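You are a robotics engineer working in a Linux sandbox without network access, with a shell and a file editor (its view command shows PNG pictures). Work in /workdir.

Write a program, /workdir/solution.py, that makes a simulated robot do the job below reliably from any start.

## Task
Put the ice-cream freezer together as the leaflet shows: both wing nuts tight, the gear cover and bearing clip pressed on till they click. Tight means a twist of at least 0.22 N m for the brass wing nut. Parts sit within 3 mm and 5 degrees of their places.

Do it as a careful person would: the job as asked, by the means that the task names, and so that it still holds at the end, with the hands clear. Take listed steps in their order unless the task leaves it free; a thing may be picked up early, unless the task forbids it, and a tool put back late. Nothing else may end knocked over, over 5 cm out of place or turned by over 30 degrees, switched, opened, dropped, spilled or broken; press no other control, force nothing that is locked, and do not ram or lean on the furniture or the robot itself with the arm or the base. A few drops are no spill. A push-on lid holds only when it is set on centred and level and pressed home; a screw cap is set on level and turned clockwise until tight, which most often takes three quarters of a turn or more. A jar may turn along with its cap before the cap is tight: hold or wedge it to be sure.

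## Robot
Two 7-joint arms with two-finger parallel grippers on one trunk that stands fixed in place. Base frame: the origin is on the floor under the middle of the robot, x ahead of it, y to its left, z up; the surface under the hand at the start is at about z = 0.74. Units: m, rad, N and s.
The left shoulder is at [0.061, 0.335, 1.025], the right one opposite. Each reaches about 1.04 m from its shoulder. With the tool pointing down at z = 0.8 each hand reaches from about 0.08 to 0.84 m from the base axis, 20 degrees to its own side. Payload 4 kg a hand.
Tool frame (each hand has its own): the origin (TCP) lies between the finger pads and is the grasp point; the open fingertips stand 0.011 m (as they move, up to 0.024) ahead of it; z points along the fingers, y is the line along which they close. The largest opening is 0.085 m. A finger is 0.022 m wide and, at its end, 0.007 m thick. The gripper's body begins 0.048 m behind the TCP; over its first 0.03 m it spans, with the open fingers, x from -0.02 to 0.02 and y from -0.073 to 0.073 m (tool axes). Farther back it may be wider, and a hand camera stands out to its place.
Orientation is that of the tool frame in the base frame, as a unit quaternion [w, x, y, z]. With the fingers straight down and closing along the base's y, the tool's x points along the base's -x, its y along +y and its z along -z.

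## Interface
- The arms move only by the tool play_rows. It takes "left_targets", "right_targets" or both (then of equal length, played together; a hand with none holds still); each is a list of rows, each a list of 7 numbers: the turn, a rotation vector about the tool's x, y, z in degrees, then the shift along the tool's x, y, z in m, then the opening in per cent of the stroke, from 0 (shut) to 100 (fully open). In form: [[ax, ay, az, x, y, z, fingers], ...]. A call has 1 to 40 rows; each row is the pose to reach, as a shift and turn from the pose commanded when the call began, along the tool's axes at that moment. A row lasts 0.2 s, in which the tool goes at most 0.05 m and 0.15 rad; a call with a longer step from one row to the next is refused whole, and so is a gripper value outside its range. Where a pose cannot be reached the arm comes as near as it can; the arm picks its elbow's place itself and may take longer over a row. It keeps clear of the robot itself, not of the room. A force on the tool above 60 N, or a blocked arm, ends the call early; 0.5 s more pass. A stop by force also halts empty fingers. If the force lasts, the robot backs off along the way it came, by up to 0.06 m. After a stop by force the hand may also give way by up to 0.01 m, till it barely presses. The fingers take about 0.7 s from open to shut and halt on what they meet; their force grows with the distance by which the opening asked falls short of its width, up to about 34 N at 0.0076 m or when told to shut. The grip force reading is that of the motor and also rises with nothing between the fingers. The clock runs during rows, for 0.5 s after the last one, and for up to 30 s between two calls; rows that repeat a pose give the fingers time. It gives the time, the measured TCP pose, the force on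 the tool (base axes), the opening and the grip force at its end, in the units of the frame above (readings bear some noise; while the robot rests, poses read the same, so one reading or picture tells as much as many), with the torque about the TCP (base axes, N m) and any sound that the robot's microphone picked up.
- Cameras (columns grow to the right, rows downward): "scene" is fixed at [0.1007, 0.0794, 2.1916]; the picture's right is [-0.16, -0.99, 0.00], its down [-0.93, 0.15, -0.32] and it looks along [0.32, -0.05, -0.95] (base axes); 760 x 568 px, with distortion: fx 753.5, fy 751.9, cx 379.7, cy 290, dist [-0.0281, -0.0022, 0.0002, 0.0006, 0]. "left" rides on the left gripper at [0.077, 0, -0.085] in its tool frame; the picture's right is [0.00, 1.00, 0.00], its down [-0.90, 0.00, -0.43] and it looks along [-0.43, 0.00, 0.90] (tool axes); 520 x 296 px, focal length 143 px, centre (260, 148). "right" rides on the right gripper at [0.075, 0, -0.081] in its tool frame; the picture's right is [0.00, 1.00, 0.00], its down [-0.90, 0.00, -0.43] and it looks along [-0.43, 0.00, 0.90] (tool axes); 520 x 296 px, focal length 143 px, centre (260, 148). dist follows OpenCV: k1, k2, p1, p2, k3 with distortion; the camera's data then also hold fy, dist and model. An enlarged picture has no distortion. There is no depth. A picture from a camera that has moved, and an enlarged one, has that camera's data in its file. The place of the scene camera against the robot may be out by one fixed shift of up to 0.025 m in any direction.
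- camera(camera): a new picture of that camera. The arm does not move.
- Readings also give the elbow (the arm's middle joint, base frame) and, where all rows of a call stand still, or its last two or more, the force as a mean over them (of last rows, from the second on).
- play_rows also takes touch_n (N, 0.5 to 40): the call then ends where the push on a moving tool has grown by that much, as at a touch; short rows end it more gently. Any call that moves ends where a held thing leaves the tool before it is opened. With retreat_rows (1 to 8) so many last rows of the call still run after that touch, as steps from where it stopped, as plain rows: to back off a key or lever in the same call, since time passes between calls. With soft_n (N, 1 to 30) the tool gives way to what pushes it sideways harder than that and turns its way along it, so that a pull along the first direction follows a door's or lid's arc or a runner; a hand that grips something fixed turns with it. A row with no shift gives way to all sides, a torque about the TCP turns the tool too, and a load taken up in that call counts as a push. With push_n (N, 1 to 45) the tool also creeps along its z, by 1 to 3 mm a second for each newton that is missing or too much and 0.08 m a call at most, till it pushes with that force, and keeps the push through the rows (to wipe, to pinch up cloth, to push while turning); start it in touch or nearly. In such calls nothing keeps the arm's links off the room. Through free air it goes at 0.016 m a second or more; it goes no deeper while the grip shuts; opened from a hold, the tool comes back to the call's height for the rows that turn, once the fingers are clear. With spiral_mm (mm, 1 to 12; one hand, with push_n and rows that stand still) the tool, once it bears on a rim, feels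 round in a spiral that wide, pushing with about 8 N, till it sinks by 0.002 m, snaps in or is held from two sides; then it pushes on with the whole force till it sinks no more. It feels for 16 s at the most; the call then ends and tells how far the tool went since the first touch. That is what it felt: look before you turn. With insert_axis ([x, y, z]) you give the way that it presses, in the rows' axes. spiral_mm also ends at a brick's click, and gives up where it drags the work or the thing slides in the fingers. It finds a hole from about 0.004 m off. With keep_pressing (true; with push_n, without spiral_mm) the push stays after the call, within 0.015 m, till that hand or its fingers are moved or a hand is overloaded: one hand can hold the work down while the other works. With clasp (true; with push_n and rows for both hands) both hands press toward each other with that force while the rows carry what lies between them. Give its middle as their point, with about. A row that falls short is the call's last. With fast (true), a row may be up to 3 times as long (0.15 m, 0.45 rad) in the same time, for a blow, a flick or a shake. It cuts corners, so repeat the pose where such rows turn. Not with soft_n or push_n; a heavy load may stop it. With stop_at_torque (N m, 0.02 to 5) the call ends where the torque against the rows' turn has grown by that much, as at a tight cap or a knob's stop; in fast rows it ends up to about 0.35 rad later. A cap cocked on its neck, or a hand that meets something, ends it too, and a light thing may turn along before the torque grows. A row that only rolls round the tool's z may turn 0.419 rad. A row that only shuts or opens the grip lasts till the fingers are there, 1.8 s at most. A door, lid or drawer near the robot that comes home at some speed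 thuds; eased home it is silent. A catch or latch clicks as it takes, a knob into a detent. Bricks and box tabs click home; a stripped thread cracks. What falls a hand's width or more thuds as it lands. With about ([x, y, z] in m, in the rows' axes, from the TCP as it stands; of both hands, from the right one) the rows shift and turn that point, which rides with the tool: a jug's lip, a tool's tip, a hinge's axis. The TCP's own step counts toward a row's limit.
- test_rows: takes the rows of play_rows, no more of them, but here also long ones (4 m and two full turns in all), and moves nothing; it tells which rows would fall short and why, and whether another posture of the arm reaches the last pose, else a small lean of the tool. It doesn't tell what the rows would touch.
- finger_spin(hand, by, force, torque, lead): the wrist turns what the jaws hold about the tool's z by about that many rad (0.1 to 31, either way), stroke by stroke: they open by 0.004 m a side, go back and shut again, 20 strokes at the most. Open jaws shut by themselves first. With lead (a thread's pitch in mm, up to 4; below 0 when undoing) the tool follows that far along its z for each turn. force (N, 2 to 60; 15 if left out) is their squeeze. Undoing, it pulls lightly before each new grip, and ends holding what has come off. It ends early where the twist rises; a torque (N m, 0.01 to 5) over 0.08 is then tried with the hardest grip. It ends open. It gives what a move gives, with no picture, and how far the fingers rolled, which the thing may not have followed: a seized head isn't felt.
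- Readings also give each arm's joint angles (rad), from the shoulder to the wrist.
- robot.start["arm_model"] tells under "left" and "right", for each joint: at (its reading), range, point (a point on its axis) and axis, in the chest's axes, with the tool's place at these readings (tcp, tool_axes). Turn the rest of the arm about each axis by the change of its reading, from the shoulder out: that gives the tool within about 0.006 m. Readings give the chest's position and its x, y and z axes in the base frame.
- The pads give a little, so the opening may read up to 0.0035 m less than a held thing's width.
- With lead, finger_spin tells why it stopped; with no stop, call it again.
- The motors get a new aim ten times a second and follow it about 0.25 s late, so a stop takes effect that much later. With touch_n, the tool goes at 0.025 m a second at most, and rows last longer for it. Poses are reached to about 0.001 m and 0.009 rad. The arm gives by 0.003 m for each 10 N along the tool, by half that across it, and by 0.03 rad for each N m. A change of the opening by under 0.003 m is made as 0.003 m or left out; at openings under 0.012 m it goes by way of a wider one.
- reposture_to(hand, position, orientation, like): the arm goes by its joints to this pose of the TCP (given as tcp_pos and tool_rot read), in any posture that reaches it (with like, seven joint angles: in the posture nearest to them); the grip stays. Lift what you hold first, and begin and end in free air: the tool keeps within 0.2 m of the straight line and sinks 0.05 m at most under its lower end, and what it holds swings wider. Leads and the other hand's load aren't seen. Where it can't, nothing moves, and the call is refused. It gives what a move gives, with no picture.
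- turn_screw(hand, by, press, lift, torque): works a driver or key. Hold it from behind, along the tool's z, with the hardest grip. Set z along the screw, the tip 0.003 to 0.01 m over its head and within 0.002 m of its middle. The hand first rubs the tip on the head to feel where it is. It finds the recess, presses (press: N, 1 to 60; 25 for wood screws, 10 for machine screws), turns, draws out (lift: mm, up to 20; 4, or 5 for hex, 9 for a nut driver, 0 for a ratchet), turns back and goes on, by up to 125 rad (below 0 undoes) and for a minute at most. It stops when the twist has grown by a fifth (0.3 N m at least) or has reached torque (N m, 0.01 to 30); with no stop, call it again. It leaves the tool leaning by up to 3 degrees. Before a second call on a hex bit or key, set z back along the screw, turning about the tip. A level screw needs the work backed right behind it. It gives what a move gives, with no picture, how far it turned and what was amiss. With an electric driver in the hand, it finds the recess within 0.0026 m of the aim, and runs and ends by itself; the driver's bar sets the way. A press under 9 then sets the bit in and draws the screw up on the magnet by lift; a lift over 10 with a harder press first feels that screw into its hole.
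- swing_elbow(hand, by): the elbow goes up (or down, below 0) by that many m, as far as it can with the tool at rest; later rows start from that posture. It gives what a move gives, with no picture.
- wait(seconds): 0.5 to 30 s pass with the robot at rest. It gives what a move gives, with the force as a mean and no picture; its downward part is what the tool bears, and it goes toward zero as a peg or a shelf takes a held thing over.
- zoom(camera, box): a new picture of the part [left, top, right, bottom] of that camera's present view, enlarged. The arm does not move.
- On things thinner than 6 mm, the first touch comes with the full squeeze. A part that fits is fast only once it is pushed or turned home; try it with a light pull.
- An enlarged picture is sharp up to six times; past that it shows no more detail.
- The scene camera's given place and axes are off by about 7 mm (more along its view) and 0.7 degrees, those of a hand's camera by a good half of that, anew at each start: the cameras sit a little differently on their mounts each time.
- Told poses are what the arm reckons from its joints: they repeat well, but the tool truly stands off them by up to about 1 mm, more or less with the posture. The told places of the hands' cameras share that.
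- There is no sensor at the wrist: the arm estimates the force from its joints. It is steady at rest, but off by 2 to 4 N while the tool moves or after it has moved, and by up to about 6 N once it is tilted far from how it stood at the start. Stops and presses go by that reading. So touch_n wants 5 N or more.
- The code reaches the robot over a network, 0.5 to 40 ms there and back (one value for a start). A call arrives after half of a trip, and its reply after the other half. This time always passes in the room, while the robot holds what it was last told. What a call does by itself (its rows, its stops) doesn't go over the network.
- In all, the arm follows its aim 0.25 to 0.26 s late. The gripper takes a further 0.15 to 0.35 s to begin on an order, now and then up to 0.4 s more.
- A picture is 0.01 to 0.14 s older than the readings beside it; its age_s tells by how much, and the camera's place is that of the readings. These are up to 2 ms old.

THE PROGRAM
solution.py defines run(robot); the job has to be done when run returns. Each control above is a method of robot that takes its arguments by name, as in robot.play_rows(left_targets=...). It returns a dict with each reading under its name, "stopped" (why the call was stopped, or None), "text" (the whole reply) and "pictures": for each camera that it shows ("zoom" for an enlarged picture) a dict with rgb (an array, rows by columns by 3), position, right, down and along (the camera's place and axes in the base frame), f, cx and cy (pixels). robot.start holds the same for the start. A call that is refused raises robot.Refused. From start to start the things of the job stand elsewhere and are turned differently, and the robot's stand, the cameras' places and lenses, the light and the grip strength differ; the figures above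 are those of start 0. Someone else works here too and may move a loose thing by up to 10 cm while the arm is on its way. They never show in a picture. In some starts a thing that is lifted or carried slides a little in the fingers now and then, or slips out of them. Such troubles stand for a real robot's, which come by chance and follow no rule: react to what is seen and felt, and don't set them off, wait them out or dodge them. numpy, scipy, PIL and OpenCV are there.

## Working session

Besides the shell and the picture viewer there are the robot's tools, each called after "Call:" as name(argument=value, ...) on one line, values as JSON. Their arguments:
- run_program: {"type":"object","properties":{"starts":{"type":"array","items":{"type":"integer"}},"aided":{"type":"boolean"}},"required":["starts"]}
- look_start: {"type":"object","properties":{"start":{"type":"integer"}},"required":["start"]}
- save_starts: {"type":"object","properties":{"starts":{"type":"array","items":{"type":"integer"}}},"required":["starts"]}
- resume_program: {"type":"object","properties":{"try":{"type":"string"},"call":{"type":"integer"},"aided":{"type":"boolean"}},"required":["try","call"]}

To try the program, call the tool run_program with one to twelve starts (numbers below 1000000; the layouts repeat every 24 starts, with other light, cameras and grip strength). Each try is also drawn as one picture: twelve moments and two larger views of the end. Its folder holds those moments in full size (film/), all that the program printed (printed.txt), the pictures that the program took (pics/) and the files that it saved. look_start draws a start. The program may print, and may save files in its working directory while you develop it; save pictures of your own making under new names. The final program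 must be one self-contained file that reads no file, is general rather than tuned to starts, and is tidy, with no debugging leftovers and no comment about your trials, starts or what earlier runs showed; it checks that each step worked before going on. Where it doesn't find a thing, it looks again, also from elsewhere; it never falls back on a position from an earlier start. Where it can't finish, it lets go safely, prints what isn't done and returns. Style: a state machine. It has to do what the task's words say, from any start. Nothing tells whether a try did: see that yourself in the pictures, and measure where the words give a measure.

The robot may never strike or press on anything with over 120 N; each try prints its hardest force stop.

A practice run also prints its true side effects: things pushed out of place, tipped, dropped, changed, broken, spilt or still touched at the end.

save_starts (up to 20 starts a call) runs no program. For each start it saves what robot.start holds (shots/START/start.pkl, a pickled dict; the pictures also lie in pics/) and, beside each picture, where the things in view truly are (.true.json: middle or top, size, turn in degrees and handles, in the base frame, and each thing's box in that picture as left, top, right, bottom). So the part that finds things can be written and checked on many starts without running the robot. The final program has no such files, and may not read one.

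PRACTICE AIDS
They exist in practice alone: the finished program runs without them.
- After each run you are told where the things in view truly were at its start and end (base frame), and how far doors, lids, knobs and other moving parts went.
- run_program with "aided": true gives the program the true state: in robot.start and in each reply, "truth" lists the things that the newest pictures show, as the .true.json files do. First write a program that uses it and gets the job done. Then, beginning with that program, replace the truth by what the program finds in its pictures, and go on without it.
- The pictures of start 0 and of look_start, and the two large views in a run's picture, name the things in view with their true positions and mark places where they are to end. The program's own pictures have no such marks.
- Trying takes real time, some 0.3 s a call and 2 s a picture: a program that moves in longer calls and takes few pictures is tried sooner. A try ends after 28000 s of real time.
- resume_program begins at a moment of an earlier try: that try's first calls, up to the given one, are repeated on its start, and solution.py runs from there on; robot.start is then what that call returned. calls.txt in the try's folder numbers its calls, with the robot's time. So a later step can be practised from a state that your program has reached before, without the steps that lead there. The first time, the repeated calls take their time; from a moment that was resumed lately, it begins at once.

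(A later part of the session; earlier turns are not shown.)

```bash
cd /workdir; wc -l src/*.py; ls dev runs | head -150
```

```text
  223 src/a_geometry.py
  226 src/b_parts.py
  150 src/c_vision.py
  214 src/d_arm.py
  124 src/e_search.py
  155 src/f_plan.py
  596 src/g_job.py
 1688 total
dev:
aided.py
c0.py
cal3.pkl
checktest.py
clipdbg.py
cls.py
detdbg.py
dettest.py
ed.py
g_job_old.txt
handlook.py
handview.py
handview2.py
hook.py
layouts.py
lg.py
meas.py
mk.sh
mkresume.py
mont.py
nut1.py
nut2.py
paramfit.py
plantest.py
plotlay.py
resume.py
scrdbg.py
slidetest.py
smoke.py
sol.py
sum.sh
surv.py
surveyonly.py
sv.py
t1.py
t2.py
t3.py
t4.py
t5.py
t6.py
t7.py
trace.py
xlib.py

runs:
003_start0
004_start0
005_start0
005_start1
005_start10
006_start0
007_start10
007_start3
007_start4
008_start10
008_start3
008_start4
009_start24
009_start26
009_start31
009_start32
009_start33
009_start38
009_start39
009_start40
009_start41
009_start44
009_start46
009_start47
010_start10
011_start10
012_start48
012_start49
012_start51
012_start52
012_start57
012_start64
013_start48
013_start49
013_start51
013_start57
014_start48
014_start49
014_start51
014_start52
014_start57
014_start64
015_start48
016_start20
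016_start5
016_start51
016_start57
017_start72
017_start74
017_start76
017_start78
017_start79
017_start80
017_start83
017_start84
017_start85
017_start86
017_start87
017_start89
```

```bash
cd /workdir; cat src/a_geometry.py src/b_parts.py
```

```text
"""Assembles the hand-cranked ice-cream freezer, step by step as the leaflet shows.

Every part is a small model made of prisms and tubes. The models are fitted to the pictures of the hand cameras, and
they also serve to choose grasps that are within reach and clear of everything else.
Lengths are in mm and angles in degrees; a pose is a 4 x 4 matrix.
"""
from contextlib import suppress
from dataclasses import dataclass, field
from functools import cached_property, lru_cache
from itertools import product

import cv2
import numpy as np
from numpy.linalg import inv, norm
from scipy.ndimage import distance_transform_edt
from scipy.spatial import ConvexHull
from scipy.spatial.transform import Rotation

TABLE = 740.0


class Trouble(Exception):
    """Something did not go as planned; the text says what."""


# ---------------------------------------------------------------------------------------------------------- geometry

def rigid(rotation, position):
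    matrix = np.eye(4)
    matrix[:3, :3], matrix[:3, 3] = rotation, position
    return matrix


def pose(x=0.0, y=0.0, z=0.0, yaw=0.0, pitch=0.0, roll=0.0):
    return rigid(Rotation.from_euler("ZYX", [yaw, pitch, roll], degrees=True).as_matrix(), (x, y, z))


def twist(change):
    """The pose made by a shift (first three numbers) and a rotation vector (last three)."""
    return rigid(Rotation.from_rotvec(change[3:], degrees=True).as_matrix(), change[:3])


def turn_of(matrix):
    return Rotation.from_matrix(matrix[:3, :3]).as_rotvec(degrees=True)


def shifted(matrix, x=0.0, y=0.0, z=0.0):
    return rigid(np.eye(3), (x, y, z)) @ matrix


def apply(matrix, points):
    return np.asarray(points, float) @ matrix[:3, :3].T + matrix[:3, 3]


def yaw_of(matrix):
    return np.degrees(np.arctan2(matrix[..., 1, 0], matrix[..., 0, 0]))


def angle_between(a, b):
    return np.degrees(np.arccos(np.clip((a * b).sum(-1) / (norm(a, axis=-1) * norm(b, axis=-1)), -1, 1)))


def wrap(angle, period=360.0):
    return (angle + period / 2) % period - period / 2


def unit(vectors):
    return vectors / (norm(vectors, axis=-1, keepdims=True) + 1e-12)


def along_lines(starts, ends, spacing=1.5, most=30):
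    """Points spread along straight lines, with the direction of the line at each."""
    points, tangents = [], []
    for a, b in zip(np.asarray(starts, float), np.asarray(ends, float)):
        count = int(np.clip(norm(b - a) / spacing, 1, most))
        points.append(a + np.outer((np.arange(count) + 1) / (count + 1), b - a))
        tangents.append(np.tile(unit(b - a), (count, 1)))
    return np.concatenate(points), np.concatenate(tangents)


def along_circle(radius, z):
    angles = np.linspace(0, 2 * np.pi, int(np.clip(4 * radius, 20, 120)), endpoint=False)
    cos, sin = np.cos(angles), np.sin(angles)
    return np.c_[radius * cos, radius * sin, np.full(len(cos), z)], np.c_[-sin, cos, 0 * cos]


def joined(pairs):
    return tuple(np.concatenate(column) for column in zip(*pairs))


def spread(low, high, spacing=5.0):
    return np.linspace(low, high, int(np.ceil(abs(high - low) / spacing)) + 1)


class Prism:
    """A convex outline drawn out from z0 to z1, in the frame `at` of its part."""

    def __init__(self, outline, z0, z1, colour=None, at=np.eye(4), drawn=True):
        outline = np.array(outline, float)
        hull = ConvexHull(outline)
        self.outline, self.z0, self.z1 = outline[hull.vertices], z0, z1
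        self.colour, self.at, self.drawn = colour, at, drawn
        self.normals = np.r_[np.c_[hull.equations[:, :2], np.zeros(len(hull.equations))], [[0, 0, 1], [0, 0, -1]]]
        self.offsets = np.r_[-hull.equations[:, 2], z1, -z0]
        self.corners = np.array([(x, y, z) for z in (z0, z1) for x, y in self.outline])

    @cached_property
    def frame_lines(self):
        low, high = np.split(self.corners, 2)
        return along_lines(np.r_[low, high, low], np.r_[np.roll(low, 1, 0), np.roll(high, 1, 0), high])

    def edges(self, eye):
        return self.frame_lines

    def skin(self):
        rim = np.r_[self.outline, along_lines(self.outline, np.roll(self.outline, 1, 0), 5.0, 99)[0]]
        low, high = self.outline.min(0), self.outline.max(0)
        face = np.array(list(product(spread(low[0], high[0]), spread(low[1], high[1]), (self.z0, self.z1))))
        return np.r_[[(x, y, z) for x, y in rim for z in spread(self.z0, self.z1)], face[self.gap(face) < 1e-6]]

    def gap(self, points):
        return (points @ self.normals.T - self.offsets).max(1)

    def hides(self, points, eye, margin):
        room = self.offsets + margin - points @ self.normals.T
        rate = (eye - points) @ self.normals.T
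        rate[np.abs(rate) < 1e-9] = 1e-9
        enters = np.where(rate < 0, room / rate, 0).max(1)
        leaves = np.where(rate > 0, room / rate, 1).min(1)
        return np.maximum(enters, 0) < np.minimum(leaves, 1)


def box(x0, x1, y0, y1, z0, z1, colour=None, **options):
    return Prism(list(product((x0, x1), (y0, y1))), z0, z1, colour, **options)


class Tube:
    """A cylinder about the z axis of the frame `at`, hollow if it has a bore."""

    def __init__(self, radius, z0, z1, colour=None, bore=0.0, at=np.eye(4), drawn=True):
        self.radius, self.bore, self.z0, self.z1 = radius, bore, z0, z1
        self.colour, self.at, self.drawn = colour, at, drawn

    @cached_property
    def rims(self):
        return joined(along_circle(r, z) for r in (self.radius, self.bore) if r for z in (self.z0, self.z1))

    def edges(self, eye):
        half = np.arccos(min(1.0, self.radius / max(np.hypot(eye[0], eye[1]), 1e-6)))
        angles = np.arctan2(eye[1], eye[0]) + np.array([half, -half])
        feet = np.c_[self.radius * np.cos(angles), self.radius * np.sin(angles), [self.z0] * 2]
        return joined([self.rims, along_lines(feet, feet + (0, 0, self.z1 - self.z0))])

    def skin(self):
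        rings = set(product({self.radius, self.bore or self.radius}, spread(self.z0, self.z1)))
        rings |= set(product(spread(self.bore, self.radius), (self.z0, self.z1)))
        return np.array([(r * np.cos(a), r * np.sin(a), z) for r, z in rings
                         for a in np.linspace(0, 2 * np.pi, int(1.3 * r) + 4, endpoint=False)])

    def gap(self, points):
        r = np.hypot(points[:, 0], points[:, 1])
        inner = self.bore - r if self.bore else -r - self.radius
        return np.max([r - self.radius, inner, self.z0 - points[:, 2], points[:, 2] - self.z1], axis=0)

    def hides(self, points, eye, margin):
        ray = eye - points
        rise = np.where(np.abs(ray[:, 2]) < 1e-9, 1e-9, ray[:, 2])
        ends = (np.array([[self.z0 - margin], [self.z1 + margin]]) - points[:, 2]) / rise
        first, last = np.clip(np.sort(ends, axis=0), 0, 1)
        nearest = np.clip(-(points[:, :2] * ray[:, :2]).sum(1) / ((ray[:, :2] ** 2).sum(1) + 1e-12), first, last)
        least, *outer = (norm(points[:, :2] + ray[:, :2] * t[:, None], axis=1) for t in (nearest, first, last))
        return (last > first) & (least < self.radius + margin) & (np.maximum(*outer) > self.bore - margin)


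def circle(radius, z, x=0.0, y=0.0):
    points, tangents = along_circle(radius, z)
    return points + (x, y, 0), tangents


def square(half, z, x=0.0):
    corners = np.array([(x + half, half, z), (x - half, half, z), (x - half, -half, z), (x + half, -half, z)])
    return along_lines(corners, np.roll(corners, 1, 0), 1.0)


class Shape:
    """Solids, and marks: further edges that show in a picture."""

    def __init__(self, solids, marks=()):
        self.solids, self.marks = solids, list(marks)
        self.into = [inv(solid.at) for solid in solids]

    @cached_property
    def points(self):
        return np.concatenate([apply(solid.at, solid.skin()) for solid in self.solids])

    @cached_property
    def middle(self):
        return (self.points.min(0) + self.points.max(0)) / 2

    @cached_property
    def size(self):
        return norm(self.points - self.middle, axis=1).max()

    def edges(self, eye):
        """The edges that the shape itself does not hide from an eye."""
        pairs = list(self.marks)
        for solid, into in zip(self.solids, self.into):
            if solid.drawn:
                points, tangents = solid.edges(apply(into, eye))
                pairs.append((apply(solid.at, points), tangents @ solid.at[:3, :3].T))
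        points, tangents = joined(pairs)
        seen = ~self.hides(points, eye, -0.15)
        return points[seen], tangents[seen]

    def hides(self, points, eye, margin):
        hidden = np.zeros(len(points), bool)
        for solid, into in zip(self.solids, self.into):
            hidden |= solid.hides(apply(into, points), apply(into, eye), margin)
        return hidden

    def gap(self, points):
        """About the distance of each point from the shape; below zero inside it."""
        return np.min([solid.gap(apply(into, points)) for solid, into in zip(self.solids, self.into)], axis=0)


# ------------------------------------------------------------------------------------------------------------- parts

STUD = 99.1             # the studs' distance from the tub's axis
BEARING = 97.0          # the outer bearing's distance from the frame's axis
NUT_ON, NUT_HOME = 167.0, 159.3     # a nut's height where it meets the thread, and where it bears on the frame
PITCH = 1.25
HALF_TURN = pose(yaw=180)
ALONG_X = pose(pitch=90)
UPRIGHT_XZ = pose(roll=90)


def both_sides(make):
    return [item for at in (np.eye(4), HALF_TURN) for item in make(at)]


def tub_shape():
    ear = np.array([(90, 16.7, 125), (115.6, 16.7, 125), (115.6, -16.7, 125), (90, -16.7, 125)])
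    solids = [Tube(87.8, 0, 125, "wood", 78.1, drawn=False), Tube(80, 0, 12, "wood", drawn=False)]
    solids += both_sides(lambda at: [box(87, 115.6, -16.7, 16.7, 100, 125, "steel", at=at, drawn=False),
                                     Tube(3.9, 125, 175, "steel", at=at @ pose(STUD))])
    marks = [circle(87.8, 125), circle(78.1, 125), circle(53, 22)]
    return Shape(solids, marks + both_sides(lambda at: [along_lines(apply(at, ear[:3]), apply(at, ear[1:]))]))


def dasher_shape():
    solids = [box(-41, 41, -5, 5, 0, 4.5, "steel"), box(-5, 5, -41, 41, 0, 4.5, "steel"), Tube(6, 4.5, 134, "steel"),
              box(-4, 4, -4, 4, 134, 158.3, "steel"), box(-27, 27, -5.6, 5.6, 85.5, 91.5, "steel")]
    solids += both_sides(lambda at: [box(18, 24, -3, 3, 91.5, 106.8, "steel", at=at)] + [
        box(-1.2, 1.2, 0, 35, -7.5, 7.5, "steel", at=at @ pose(z=z, pitch=25)) for z in (28, 60)])
    return Shape(solids, [square(2.5, 160), square(1.8, 108, 21), square(1.8, 108, -21)])


def frame_shape():
    solids = [box(-114, 114, -14.8, 14.8, 0, 8.3, "blue"), Tube(33, 0, 40, "blue", 30), Tube(33, 0, 8, "blue", drawn=False),
              box(-8, 8, 31, 88, 0, 8.4, "blue")]
    solids += both_sides(lambda at: [box(31, 71.6, -5.8, 5.8, 8.3, 18, "blue", at=at)])
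    for y0, y1 in ((38, 48), (88, 106)):
        solids += [box(-11.8, 11.8, y0, y1, 0, 23.6, "blue"), box(5.3, 11.8, y0, y1, 23.6, 36, "blue"),
                   box(-11.8, -5.3, y0, y1, 23.6, 36, "blue")]
    return Shape(solids, [circle(4.55, 8.3, STUD), circle(4.55, 8.3, -STUD), circle(7, 8)])


def nut_shape():
    wing = [(10.2, 0.9), (21, 12.8), (20.4, 21.4), (14.5, 21.4), (6, 11.3)]
    wings = both_sides(lambda at: [Prism(wing, -1.75, 1.75, "brass", at @ UPRIGHT_XZ)])
    return Shape([Tube(10, 0, 10.2, "brass")] + wings, [circle(8, 12.1), circle(4.4, 12.1)])


def crank_shape():
    return Shape([Tube(8, -17.2, 17.2, "steel", at=ALONG_X), Tube(5, -38, 51.4, "steel", at=ALONG_X),
                  Tube(10, -46, -38, "brass", at=ALONG_X), box(51.4, 56.4, -61, 7, -6.3, 6.3, "steel"),
                  Tube(10.5, 58, 108, "red", at=pose(y=-54.2) @ ALONG_X)])


@dataclass(eq=False)
class Grip:
    """A way to hold a part: the fingertips' middle and the hand's headings, in the part's frame."""
    tips: tuple
    headings: tuple
    width: float
    play: float = 16.0          # how much wider the fingers stand before they close
    lean: float = 30.0
    cost: float = 0.0
    toe: float = 0.0            # how far a leaning hand may move aside, to bring its lower corner to the part


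@dataclass(eq=False)
class Kind:
    name: str
    shape: Shape
    count: int = 1
    symmetry: int = 1           # how often the part looks the same in a full turn; 0 if it is round
    grips: list = field(default_factory=list)
    rest: np.ndarray = field(default_factory=lambda: np.eye(4))     # how it lies on the table at the start
    falls: tuple = ()           # how else it can come to lie there


ALL_ROUND = tuple(range(0, 360, 15))
ACROSS_Y, ACROSS_X = (0, 180), (90, 270)


def wall_grips(radius, z, width, play):
    return [Grip(tuple(apply(pose(yaw=a), (radius, 0, z))), (a + 90, a - 90), width, play) for a in ALL_ROUND]


TUB = Kind("tub", tub_shape(), symmetry=2, grips=wall_grips(83, 92, 11, 20))
CAN = Kind("cream cylinder", Shape([Tube(46, 0, 125, "steel", 43), Tube(46, 0, 3, "steel", drawn=False)]), symmetry=0,
           grips=wall_grips(44, 99, 4, 17))
DASHER = Kind("dasher", dasher_shape(), symmetry=2, grips=[Grip((0, 0, 112), ALL_ROUND, 12)])
STAND = Kind("drying stand", Shape([box(-50, 50, -35, 35, 0, 10, "wood"), box(-8, 8, -8, 8, 10, 86, "wood"),
                                    box(-36, 36, -5.6, 5.6, 86, 92, "wood")]
                                   + both_sides(lambda at: [box(28, 34, -3, 3, 92, 107, "wood", at=at)])), symmetry=2)
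SCRAPER = Kind("scraper", Shape([Tube(7.5, -18, 0, "steel"), box(7, 19.4, -2.9, 2.9, -91.5, 0, "steel")],
                                [square(3.3, 0)]), count=2,
               grips=[Grip(tuple(apply(pose(yaw=a), (1 if abs(a) < 10 else -4, 0, -13))), (a, a + 180), 14, 9, cost=abs(a) / 10)
                      for a in (0, -5, 5, -12, 12, -25, 25)],
               falls=[pose(z=4.3, pitch=-90) @ pose(yaw=a) @ pose(-13.2, z=66) for a in (104, -104)])
FALLEN_GRIPS = [Grip((x, 0, 1.2), ACROSS_Y, 13, 14, cost=abs(x) / 10) for x in (0, 14, -12)]     # in the level frame
LID = Kind("lid", Shape([Tube(48, 6, 10, "steel"), Tube(13.9, 10, 20, "steel", 6.7), Tube(42, 0, 6, "steel", drawn=False)]),
           symmetry=0, grips=[Grip((0, 0, 11.5), ALL_ROUND, 27, lean=30, toe=5)])
SPACER = Kind("spacer", Shape([Tube(16, 0, 26, "black", 5.8)]), count=2, symmetry=0,
              grips=[Grip((0, 0, 6), ALL_ROUND, 31)])
FRAME = Kind("gear frame", frame_shape(),
             grips=[Grip((0, 0, 20), tuple(a + b for a in ACROSS_X for b in range(-45, 46, 15)), 65)])
NUT = Kind("wing nut", nut_shape(), count=2, symmetry=2,
           grips=[Grip((0, 0, 5), ACROSS_X, 42, 14, 40),
                  Grip((0, 0, 2), tuple(a + b for a in ACROSS_Y for b in (-20, 0, 20)), 19.5, 12, 40, 2, toe=6)])
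GEAR = Kind("crown gear", Shape([Tube(26, 0, 5.7, "brass"), Tube(8.9, 5.7, 22, "brass")], [square(4.6, 22)]), symmetry=4,
            grips=[Grip((0, 0, 10.5), ALL_ROUND, 17, 9, lean=35, toe=5)])
CRANK = Kind("crank", crank_shape(), grips=[Grip((0, 0, -6), ACROSS_Y, 16)], rest=pose(z=9.8, pitch=2, roll=-5.8))
COVER = Kind("gear cover", Shape([Tube(36.5, 0, 8.5, "blue"), Tube(33.5, 8.5, 10.5, "blue"), Tube(8.9, 16, 27.2, "brass"),
                                  Tube(20, 10.5, 14.5, "blue", drawn=False)], [circle(7, 29.3)]),
             symmetry=0, grips=[Grip((0, 0, 16.5), ALL_ROUND, 17.5, lean=35, toe=5)])
CLIP = Kind("bearing clip", Shape([box(-15.8, 15.8, -8.85, 8.85, 12.6, 19.7, "black")] + both_sides(
    lambda at: [box(12.5, 15.8, -8.85, 8.85, 0, 12.6, "black", at=at)])), symmetry=2,
            grips=[Grip((0, 0, 6), ACROSS_X, 32, 14, 45, toe=3), Grip((0, 0, 6), ACROSS_Y, 17.7, 14, 45, 2)])

ON_STAND = [at @ pose(31, z=110.4, pitch=4) for at in (np.eye(4), HALF_TURN)]


@dataclass(eq=False)
class Step:
    """One step of the leaflet. Places and spots are in the frame of the part that takes the new one."""
    kind: Kind
    base: Kind
    places: list                # each place is a list of poses that are all right
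    entries: tuple              # the heights above its place at which the part begins to fit into something
    spots: tuple = ()           # where to look at the base; if empty, at the entry of the place
    window: float = 60.0
    rests: tuple = (np.eye(4),)     # how the part may settle once it is let go, from its place
    clicks: bool = False        # whether it has to be pressed home from there


def turned(place, yaws):
    return [place @ pose(yaw=a) for a in yaws]


def on_studs(z, yaws):
    return [turned(pose(x, z=z), yaws) for x in (STUD, -STUD)]


STEPS = [
    Step(CAN, TUB, [turned(pose(z=12), ALL_ROUND)], (12,), [(0, 0, 23)], 190),
    Step(DASHER, CAN, [turned(pose(z=4), ACROSS_Y)], (122,), [(0, 0, 125)], 120),
    Step(SCRAPER, DASHER, [[at @ pose(21, z=109.7)] for at in (np.eye(4), HALF_TURN)], (105, 17), [(0, 0, 108)], 80),
    Step(LID, CAN, [turned(pose(z=119), ALL_ROUND)], (35, 6), [(0, 0, 125)], 120),
    Step(SPACER, TUB, on_studs(125, ALL_ROUND), (50, 33)),
    Step(FRAME, TUB, [[pose(z=151)]], (24, 7), [(STUD, 0, 175), (-STUD, 0, 175)], rests=(np.eye(4), pose(z=2.7, roll=-10))),
    Step(NUT, TUB, on_studs(NUT_ON, ALL_ROUND), (8,)),
    Step(GEAR, DASHER, [turned(pose(z=143), range(0, 360, 90))], (17,), [(0, 0, 160)], 45),
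    Step(CRANK, FRAME, [[pose(0, 67, 29, yaw=90)]], (10,), [(0, 60, 36)], 130, rests=(pose(roll=90),)),
    Step(COVER, FRAME, [turned(pose(z=37), ALL_ROUND)], (3,), [(0, 0, 40)], 100, clicks=True),
    Step(CLIP, FRAME, [turned(pose(0, BEARING, 25.3), ACROSS_Y)], (11,), [(0, BEARING, 36)], 60, clicks=True),
]


class Thing:
    """A part in the room. It rides on its anchor, which is another thing, an arm or nothing."""

    def __init__(self, kind, where, anchor=None, fall=None):
        self.kind, self.shape, self.anchor, self.local = kind, kind.shape, anchor, None
        self.fallen, self.done = fall is not None, False
        self.rest = fall if self.fallen else kind.rest
        self.pose = where

    @property
    def pose(self):
        return self.local if self.anchor is None else self.anchor.pose @ self.local

    @pose.setter
    def pose(self, where):
        self.local = where if self.anchor is None else inv(self.anchor.pose) @ where

    def ride_on(self, anchor):
        where = self.pose
        self.anchor = anchor
        self.pose = where

    @property
    def middle(self):
        return apply(self.pose, self.shape.middle)

    @property
    def points(self):
        return apply(self.pose, self.shape.points)


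# -------------------------------------------------------------------------------------------------------------- hand

STROKE = 85.0
DOWN = pose(roll=180)           # the tool points down, with its camera on the +x side
CAMERA = np.array([77.0, 0.0, -85.0])


def advance(width):
    """How far the fingers have moved ahead on closing to this width."""
    return np.sqrt(57.15 ** 2 - (width / 2 - 6.28) ** 2) - 44.2


@lru_cache(maxsize=None)
def hand_shape(width, closing_to=None, with_wrist=False):
    half, tip = width / 2, 11 + advance(width)
    end = tip if closing_to is None else 11 + advance(closing_to)
    inner = [(half + 1, tip - 38), (half + 13, tip - 38), (38, -66), (38, -105), (7, -105), (7, -48)]
    outer = [(half + 13, tip - 41), (half + 33, tip - 49), (63 + width / 8, -66 - width / 4), (56, -78 - width / 5), (30, -80)]
    across = pose(yaw=90, roll=90)
    solids = both_sides(lambda at: [box(-11.3, 11.3, half, half + 7, tip - 38, end, at=at),
                                    box(-7.5, 7.5, half + 7, half + 13, tip - 38, end - 7, at=at),
                                    Prism(inner, -19.5, 19.5, at=at @ across), Prism(outer, -13.5, 13.5, at=at @ across)])
    solids.append(box(-19.5, 19.5, -7, 7, -105, -48))
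    if with_wrist:
        solids += [Tube(40, -150, -103), Tube(48, -330, -150), box(-55, 0, -18, 18, -121, -84),
                   box(35, 100, -18, 18, -125, -76), box(0, 80, -50, 50, -200, -124)]
    return Shape(solids)


def finger_edges(width):
    """The edges of the finger pads as the hand's own camera sees them, in the tool frame."""
    half, ahead, starts, ends = width / 2, advance(width), [], []
    for side in (1, -1):
        corners = [(12.6, side * (half + y), ahead + z) for y, z in ((0.74, -28.2), (0.74, 5.1), (5.8, 5.1), (5.8, -28.2))]
        starts += corners + [(-10.5, side * half, ahead - 24), (-7, side * half, ahead + 10.2)]
        ends += corners[1:] + corners[:1] + [(-10.5, side * half, ahead + 7), (7, side * half, ahead + 10.2)]
    return along_lines(starts, ends, 1.0)
```

```bash
cd /workdir; cat src/c_vision.py src/d_arm.py
```

```text
# ------------------------------------------------------------------------------------------------------------ vision

FLAT = (4, 4, 0, 0, 0, 6)       # how far a fit may go in x, y, z and about them: a part that stands on something
ROUND = (4, 4, 0, 0, 0, 0)      # the same for a round part
COARSE, FINE = (4, 3, 2, 1.4, 1, 0.7, 0.5, 0.35), (1.5, 1, 0.7, 0.5, 0.35, 0.25)


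class View:
    """A picture from a hand camera, with the pose and the opening of the hand at that moment."""

    def __init__(self, picture, arm, tool):
        self.rgb, self.focal = picture["rgb"], picture["f"]
        self.centre = np.array([picture["cx"], picture["cy"]]) - 0.5
        self.arm, self.tool, self.width = arm, tool, arm.width

    @cached_property
    def soft(self):
        return cv2.GaussianBlur(16 * np.sqrt(self.rgb.astype(np.float32) + 4), (0, 0), 0.7)

    @property
    def camera(self):
        return self.tool @ self.arm.mount

    def pixels(self, in_camera):
        return in_camera[..., :2] / np.maximum(in_camera[..., 2:], 1.0) * self.focal + self.centre

    def project(self, points):
        return self.pixels(apply(inv(self.camera), points))

    def shows(self, points, others=()):
        """Which of the points lie in the picture and are hidden neither by the hand nor by the other things."""
        pixels, eye = self.project(points), self.camera[:3, 3]
        seen = (pixels > 3).all(1) & (pixels < np.array(self.rgb.shape[1::-1]) - 4).all(1)
        if not seen.any():
            return seen
        middle = points[seen].mean(0)
        reach, ray = norm(points[seen] - middle, axis=1).max(), unit(eye - middle)
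        screens = [(hand_shape(round(self.width)), self.tool, 1.0)]
        screens += [(thing.shape, thing.pose, -0.15) for thing in others
                    if norm(np.cross(thing.middle - middle, ray)) < reach + thing.shape.size]
        for shape, where, margin in screens:
            into = inv(where)
            seen[seen] = ~shape.hides(apply(into, points[seen]), apply(into, eye), margin)
        return seen

    def steps_across(self, pixels, normals, length):
        """The changes of colour met on short lines through the pixels: how far along, and how marked they are."""
        offsets = np.arange(-length, length + 0.01, 0.5)
        profile = 0
        for aside in (-1.5, 0, 1.5):
            grid = (pixels + aside * normals[:, ::-1] * (-1, 1))[:, None] + normals[:, None] * offsets[:, None]
            profile = profile + cv2.remap(self.soft, grid.astype(np.float32), None, cv2.INTER_CUBIC,
                                          borderMode=cv2.BORDER_REPLICATE) / 3
        slope = norm(profile[:, 2:] - profile[:, :-2], axis=2)
        before, here, after = slope[:, :-2], slope[:, 1:-1], slope[:, 2:]
        where = offsets[2:-2] + 0.25 * (before - after) / np.minimum(before - 2 * here + after, -1e-6)
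        weight = np.where((here > before) & (here >= after) & (here > 3), (here / (here + 15)) ** 2, 0)
        best = np.argsort(-weight, axis=1)[:, :6]
        return np.take_along_axis(where, best, 1), np.take_along_axis(weight, best, 1)


def edge_terms(view, where, points, tangents, blur):
    """Compares model edges with a picture, in units of the blur (mm) that is allowed for.

    Gives the steps of colour near each point, their weights, and how the point moves across its edge when the model
    (first six columns) or the camera (last six) is shifted and turned.
    """
    into = inv(view.camera) @ where
    seen = apply(into, points)
    pixels = view.pixels(seen)
    normals = unit(view.pixels(seen + 0.1 * tangents @ into[:3, :3].T) - pixels)[:, ::-1] * (-1, 1)
    scale = max(0.6, blur * view.focal / np.median(seen[:, 2]))
    offsets, weights = view.steps_across(pixels, normals, max(3.0, 3 * scale))
    pull = np.c_[normals, -(normals * seen[:, :2]).sum(1) / seen[:, 2]] * view.focal / seen[:, 2:]
    local = pull @ into[:3, :3]
    motion = np.c_[local, np.radians(np.cross(points, local)), -pull, -np.radians(np.cross(seen, pull))]
    return offsets / scale, weights, motion / scale


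def thing_terms(thing, views, others, blur, inside=np.eye(4)):
    """The edge terms of a thing, for changes in a frame in which the thing has the pose `inside`."""
    terms, frame = [], thing.pose @ inv(inside)
    for view in views:
        points, tangents = thing.shape.edges(apply(inv(thing.pose), view.camera[:3, 3]))
        seen = view.shows(apply(thing.pose, points), [other for other in others if other is not thing])
        if seen.any():
            terms.append(edge_terms(view, frame, apply(inside, points[seen]), tangents[seen] @ inside[:3, :3].T, blur))
    return terms


def solve(terms, freedom, gone):
    """The change that best lays the model edges on the steps of colour, and the share of the edges that find one."""
    offsets, weights, motion = joined(terms)
    free = np.flatnonzero(freedom)
    motion, stiffness = motion[:, free], 1 / np.asarray(freedom, float)[free] ** 2
    change = np.zeros(len(freedom))
    for _ in range(8):
        claim = weights * np.exp(-0.5 * (offsets - (motion @ change[free])[:, None]) ** 2)
        total = claim.sum(1)
        aim, trust = (claim * offsets).sum(1) / (total + 1e-12), total / (total + 0.1)
        change[free] = np.linalg.solve((motion.T * trust) @ motion + np.diag(stiffness),
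                                       motion.T @ (trust * aim) - stiffness * gone[free])
    return change, trust.mean()


def fit(thing, views, others, freedom=FLAT, blurs=FINE, about=None):
    """Moves a thing to where the pictures show it. Gives the share of its edges that were found.

    The freedom is counted in the frame `about`, or else in the level frame on which the thing rests.
    """
    gone, share, inside = np.zeros(6), 0.0, thing.rest if about is None else inv(about) @ thing.pose
    for blur in blurs:
        terms = thing_terms(thing, views, others, blur, inside)
        if sum(len(term[0]) for term in terms) < 15:
            return 0.0
        change, share = solve(terms, freedom, gone)
        thing.pose = thing.pose @ inv(inside) @ twist(change) @ inside
        gone += change
    return share


def best_fit(thing, guesses, views, others, freedom=FLAT, blurs=COARSE, about=None):
    """Fits a thing from each of the poses, with a wide and a narrow catch, and keeps the best. Gives its share."""
    results = []
    for guess, first in product(guesses, {0, max(len(blurs) - 5, 0)}):
        thing.pose = guess
        results.append((fit(thing, views, others, freedom, blurs[first:], about), thing.pose))
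    share, thing.pose = max(results, key=lambda result: result[0])
    return share


def fit_mount(arm, finger_views, blurs, thing=None, views=()):
    """Finds how a camera sits on its hand, from the fingers and from a thing seen with the wrist turned."""
    freedom, gone, share = np.r_[np.multiply(FLAT, thing is not None), 8, 8, 8, 0.7, 0.7, 0.7], np.zeros(12), 0.0
    for blur in blurs:
        terms = thing_terms(thing, views, (), blur) if views else []
        for view in finger_views:
            points, tangents = finger_edges(view.width)
            pixels = view.project(apply(view.tool, points))
            seen = (pixels > 3).all(1) & (pixels < np.array(view.rgb.shape[1::-1]) - 4).all(1)
            offsets, weights, motion = edge_terms(view, view.tool, points[seen], tangents[seen], blur)
            terms.append((offsets, weights, motion * np.repeat((0, 1), 6)))
        change, share = solve(terms, freedom, gone)
        arm.mount = arm.mount @ twist(change[6:])
        if thing is not None:
            thing.pose = thing.pose @ twist(change[:6])
        gone += change
    return share


# -------------------------------------------------------------------------------------------------------------- arms

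UPPER_ARM, FOREARM, WRIST_TO_TCP = 420.8, 314.3, 309.5
REACH = 722.0                   # from the shoulder to the wrist, with a little in hand
WRIST_TURN, WRIST_BEND = 150.0, 112.0
ROW_SHIFT, ROW_TURN, MOST_ROWS = 42.0, 7.0, 40
GIVE = 0.6                      # mm for each newton with which the tool presses down
PICTURE = np.array([520, 296])
EASY_POSTURE = [-0.33, 0.15, 0.0, 1.55, 0.0, 1.4, 0.33]     # elbow up, every joint far from its stops


def picture_axes(picture):
    return Rotation.from_matrix(np.c_[picture["right"], picture["down"], picture["along"]]).as_matrix()


class Arm:
    def __init__(self, robot, side):
        self.robot, self.side = robot, side
        self.sign = 1 if side == "left" else -1
        self.shoulder = np.array([60.0, 335.0 * self.sign, 1025.0])
        self.parking = pose(400, 450 * self.sign, 1080) @ DOWN
        self.load, self.grip, self.cramped, self.heard = None, None, False, ""
        self.read(robot.start)
        self.opening = STROKE
        self.told_mount = self.pose[:3, :3].T @ picture_axes(robot.start["pictures"][side])
        self.mount = rigid(self.told_mount, CAMERA)

    def read(self, reply):
        w, x, y, z = reply[self.side + "_tool_rot"]
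        self.pose = rigid(Rotation.from_quat([x, y, z, w]).as_matrix(), 1000 * np.array(reply[self.side + "_tcp_pos"]))
        self.aim = self.pose        # what the arm is told to reach; it lies below the pose while the tool presses
        self.width = 1000 * reply[self.side + "_grip_width"]
        self.force, self.torque = np.array(reply[self.side + "_ft_force"]), reply[self.side + "_ft_torque"][2]
        self.wrist_turn = -self.sign * np.degrees(reply[self.side + "_joint angles"][6])
        self.stopped = reply["stopped"]
        self.heard += str(reply.get("heard") or "")
        if self.load is not None and not self.holds:
            raise Trouble(f"the {self.load.kind.name} has slipped out of the fingers")

    @property
    def holds(self):
        return self.load is not None and self.width > max(self.grip.width - 5, 1.5)

    # reach

    def to_wrist(self, poses):
        return poses[..., :3, 3] - WRIST_TO_TCP * poses[..., :3, 2] - self.shoulder

    def bearing(self, poses):
        wrist = self.to_wrist(poses)
        return np.degrees(np.arctan2(wrist[..., 1], wrist[..., 0]))

    def stretch(self, poses):
        return norm(self.to_wrist(poses), axis=-1)

    def bend(self, poses):
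        """The angle between the forearm and the tool, with the elbow up."""
        wrist, length, bearing = self.to_wrist(poses), self.stretch(poses), np.radians(self.bearing(poses))
        cosine = (FOREARM ** 2 + length ** 2 - UPPER_ARM ** 2) / (2 * FOREARM * length)
        rise = np.arcsin(wrist[..., 2] / length) - np.arccos(np.clip(cosine, -1, 1))
        forearm = np.stack([np.cos(rise) * np.cos(bearing), np.cos(rise) * np.sin(bearing), np.sin(rise)], axis=-1)
        return angle_between(forearm, poses[..., :3, 2])

    def strain(self, poses):
        """How awkward the poses are for this arm; infinite where it cannot take them."""
        length, bend, turn = self.stretch(poses), self.bend(poses), np.abs(wrap(yaw_of(poses) - self.bearing(poses)))
        possible = (length <= REACH) & (length > 340) & (bend < WRIST_BEND) & (bend > 25) & (turn < WRIST_TURN)
        return np.where(possible, (np.maximum(length - 690, 0) / 20) ** 2 + (turn / 120) ** 4, np.inf)

    def within_reach(self, target):
        """The pose, leaned toward the shoulder as far as it takes to reach it."""
        axis = unit(np.cross(target[:3, 3] - self.shoulder, (0, 0, 1)))
        for lean in np.arange(0, 50, 0.5):
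            leaned = rigid(Rotation.from_rotvec(lean * axis, degrees=True).as_matrix() @ target[:3, :3], target[:3, 3])
            if self.stretch(leaned) <= REACH + 3 and self.bend(leaned) <= WRIST_BEND + 1:
                break
        return leaned

    # motion

    def coordinates(self, target):
        """Position, heading, pitch and roll, with the heading counted so that the wrist never passes its stop."""
        heading, pitch, roll = Rotation.from_matrix((target @ DOWN)[:3, :3]).as_euler("ZYX", degrees=True)
        middle = self.bearing(target) + (self.wrist_turn if target is self.pose else 0)
        return np.r_[target[:3, 3], middle + wrap(heading - middle), pitch, roll]

    def line(self, start, goal, step):
        """Poses on a straight line that starts and ends gently."""
        a, b = self.coordinates(start), self.coordinates(goal)
        count = int(1.5 * max(norm((b - a)[:3]) / step, norm((b - a)[3:]) / ROW_TURN)) + 1
        shares = np.arange(1, count + 1) / count
        return [self.within_reach(pose(*(a + (b - a) * s * s * (3 - 2 * s))) @ DOWN) for s in shares]

    def play(self, poses, **options):
        """Plays the poses as rows, with further rows wherever a step would be too long."""
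        path, last = [], self.aim
        for target in poses:
            step = inv(last) @ target
            change = np.r_[step[:3, 3], turn_of(step)]
            count = int(max(norm(change[:3]) / (ROW_SHIFT + 1), norm(change[3:]) / (ROW_TURN + 0.3))) + 1
            path += [last @ twist(change * (i + 1) / count) for i in range(count)]
            last = target
        while path:
            now, path, rows = path[:MOST_ROWS], path[MOST_ROWS:], []
            for target in now:
                step = inv(self.aim) @ target
                rows.append([*map(float, turn_of(step)), *map(float, step[:3, 3] / 1000), 100 * self.opening / STROKE])
            self.read(self.robot.play_rows(**{self.side + "_targets": rows}, **options))
            if self.stopped or self.misses(now[-1]):
                return

    def misses(self, target):
        miss = inv(target) @ self.pose
        return norm(miss[:3, 3]) > 5 or norm(turn_of(miss)) > 1.2

    def move(self, *goals, step=ROW_SHIFT, opening=None):
        """Goes through free air, and checks that it has arrived."""
        if opening is not None:
            self.opening = float(np.clip(opening, 0, STROKE))
        path = []
        for start, goal in zip((self.pose,) + goals, goals):
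            path += self.line(start, goal, step)
        self.play(path + path[-1:])
        if not self.stopped and self.misses(path[-1]) and norm((self.pose - path[-1])[:3, 3]) < 25 and norm(self.force) < 9:
            self.play(path[-1:] * 2)
        if self.stopped:
            raise Trouble(f"the {self.side} arm was stopped: {self.stopped}")
        if self.misses(path[-1]):
            self.cramped = True
            raise Trouble(f"the {self.side} arm could not reach its goal")

    def glide(self, goal, step, **options):
        """Goes straight and at an even, low speed."""
        change = inv(self.aim) @ goal
        change = np.r_[change[:3, 3], turn_of(change)]
        count = int(max(norm(change[:3]), norm(change[3:])) / step) + 1
        self.play([self.aim @ twist(change * (i + 1) / count) for i in range(count)], **options)
        if not self.stopped and self.pose[2, 3] - goal[2, 3] > 2.5:
            self.aim = goal

    def set_fingers(self, opening):
        self.opening = float(np.clip(opening, 0, STROKE))
        self.play([self.pose] * 2)

    def release(self):
        opening, self.load, self.grip = self.grip.width + self.grip.play, None, None
        self.set_fingers(max(opening, self.width))

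    def bear_down(self, force, depth):
        """Presses straight down, harder step by step and giving way sideways, until something snaps or sinks that deep."""
        start = self.pose[2, 3]
        for _ in range(20):
            if self.force[2] >= force or "snap" in self.heard or start - self.pose[2, 3] > depth:
                return
            aim = shifted(self.aim, *np.clip(0.2 * self.force[:2], -1.5, 1.5), -3)
            self.play([aim] * 2)
            if self.stopped:
                return
            self.aim = aim

    def feel_round(self):
        """Feels for the hole under the held part, in a spiral."""
        self.play([self.aim] * 3, push_n=10, spiral_mm=4, insert_axis=list(map(float, -self.pose[2, :3])))
        if not self.stopped and self.force[2] > 5:
            self.aim = shifted(self.pose, z=-GIVE * self.force[2])

    def roll(self, angle, per_row, advance_by=0.0, **options):
        """Turns the tool about its own axis; with the tool pointing down, clockwise."""
        count = int(abs(angle) / per_row - 1e-6) + 1
        rows = [[0, 0, float(angle * share), 0, 0, float(advance_by * share / 1000), 100 * self.opening / STROKE]
                for share in np.arange(1, count + 1) / count]
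        self.read(self.robot.play_rows(**{self.side + "_targets": rows}, **options))

    def unwind(self, target):
        """Goes to the pose by its joints, into the easy posture."""
        x, y, z, w = Rotation.from_matrix(target[:3, :3]).as_quat()
        self.cramped = False
        self.read(self.robot.reposture_to(hand=self.side, position=list(map(float, target[:3, 3] / 1000)),
                                          orientation=list(map(float, (w, x, y, z))), like=EASY_POSTURE))

    # camera

    def look(self, point=None, size=None):
        """A picture; if a point is given, enlarged so that it spans `size` there."""
        if point is None:
            return self.view_of(self.robot.camera(camera=self.side)["pictures"][self.side])
        x, y, depth = apply(inv(self.pose @ self.mount), point)
        depth = max(depth, 30.0)
        half = PICTURE / PICTURE[1] * np.clip(143 * size / 2 / depth, 25, PICTURE[1] / 2)
        middle = np.clip(PICTURE / 2 + 143 * np.array([x, y]) / depth, half, PICTURE - half)
        corners = [int(round(value)) for value in (*(middle - half), *(middle + half))]
        return self.view_of(self.robot.zoom(camera=self.side, box=corners)["pictures"]["zoom"])

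    def view_of(self, picture):
        return View(picture, self, rigid(picture_axes(picture) @ self.told_mount.T, self.pose[:3, 3]))

    def over(self, point, turned_like, z):
        """The pose at height z, turned like the given one, that has the camera straight above the point."""
        target = rigid(turned_like[:3, :3], (*point[:2], z))
        for _ in range(3):
            camera = (self.within_reach(target) @ self.mount)[:3, 3]
            target = shifted(target, *(point[:2] - camera[:2]))
        return target

    def hides(self, tool, points):
        """Which of the points the hand and its load would hide from the camera, with the tool at that pose."""
        points, eye = apply(inv(tool), points), self.mount[:3, 3]
        hidden = hand_shape(round(self.width)).hides(points, eye, 1.0)
        if self.load is not None:
            into = inv(self.load.local)
            hidden |= self.load.shape.hides(apply(into, points), apply(into, eye), 1.0)
        return hidden
```

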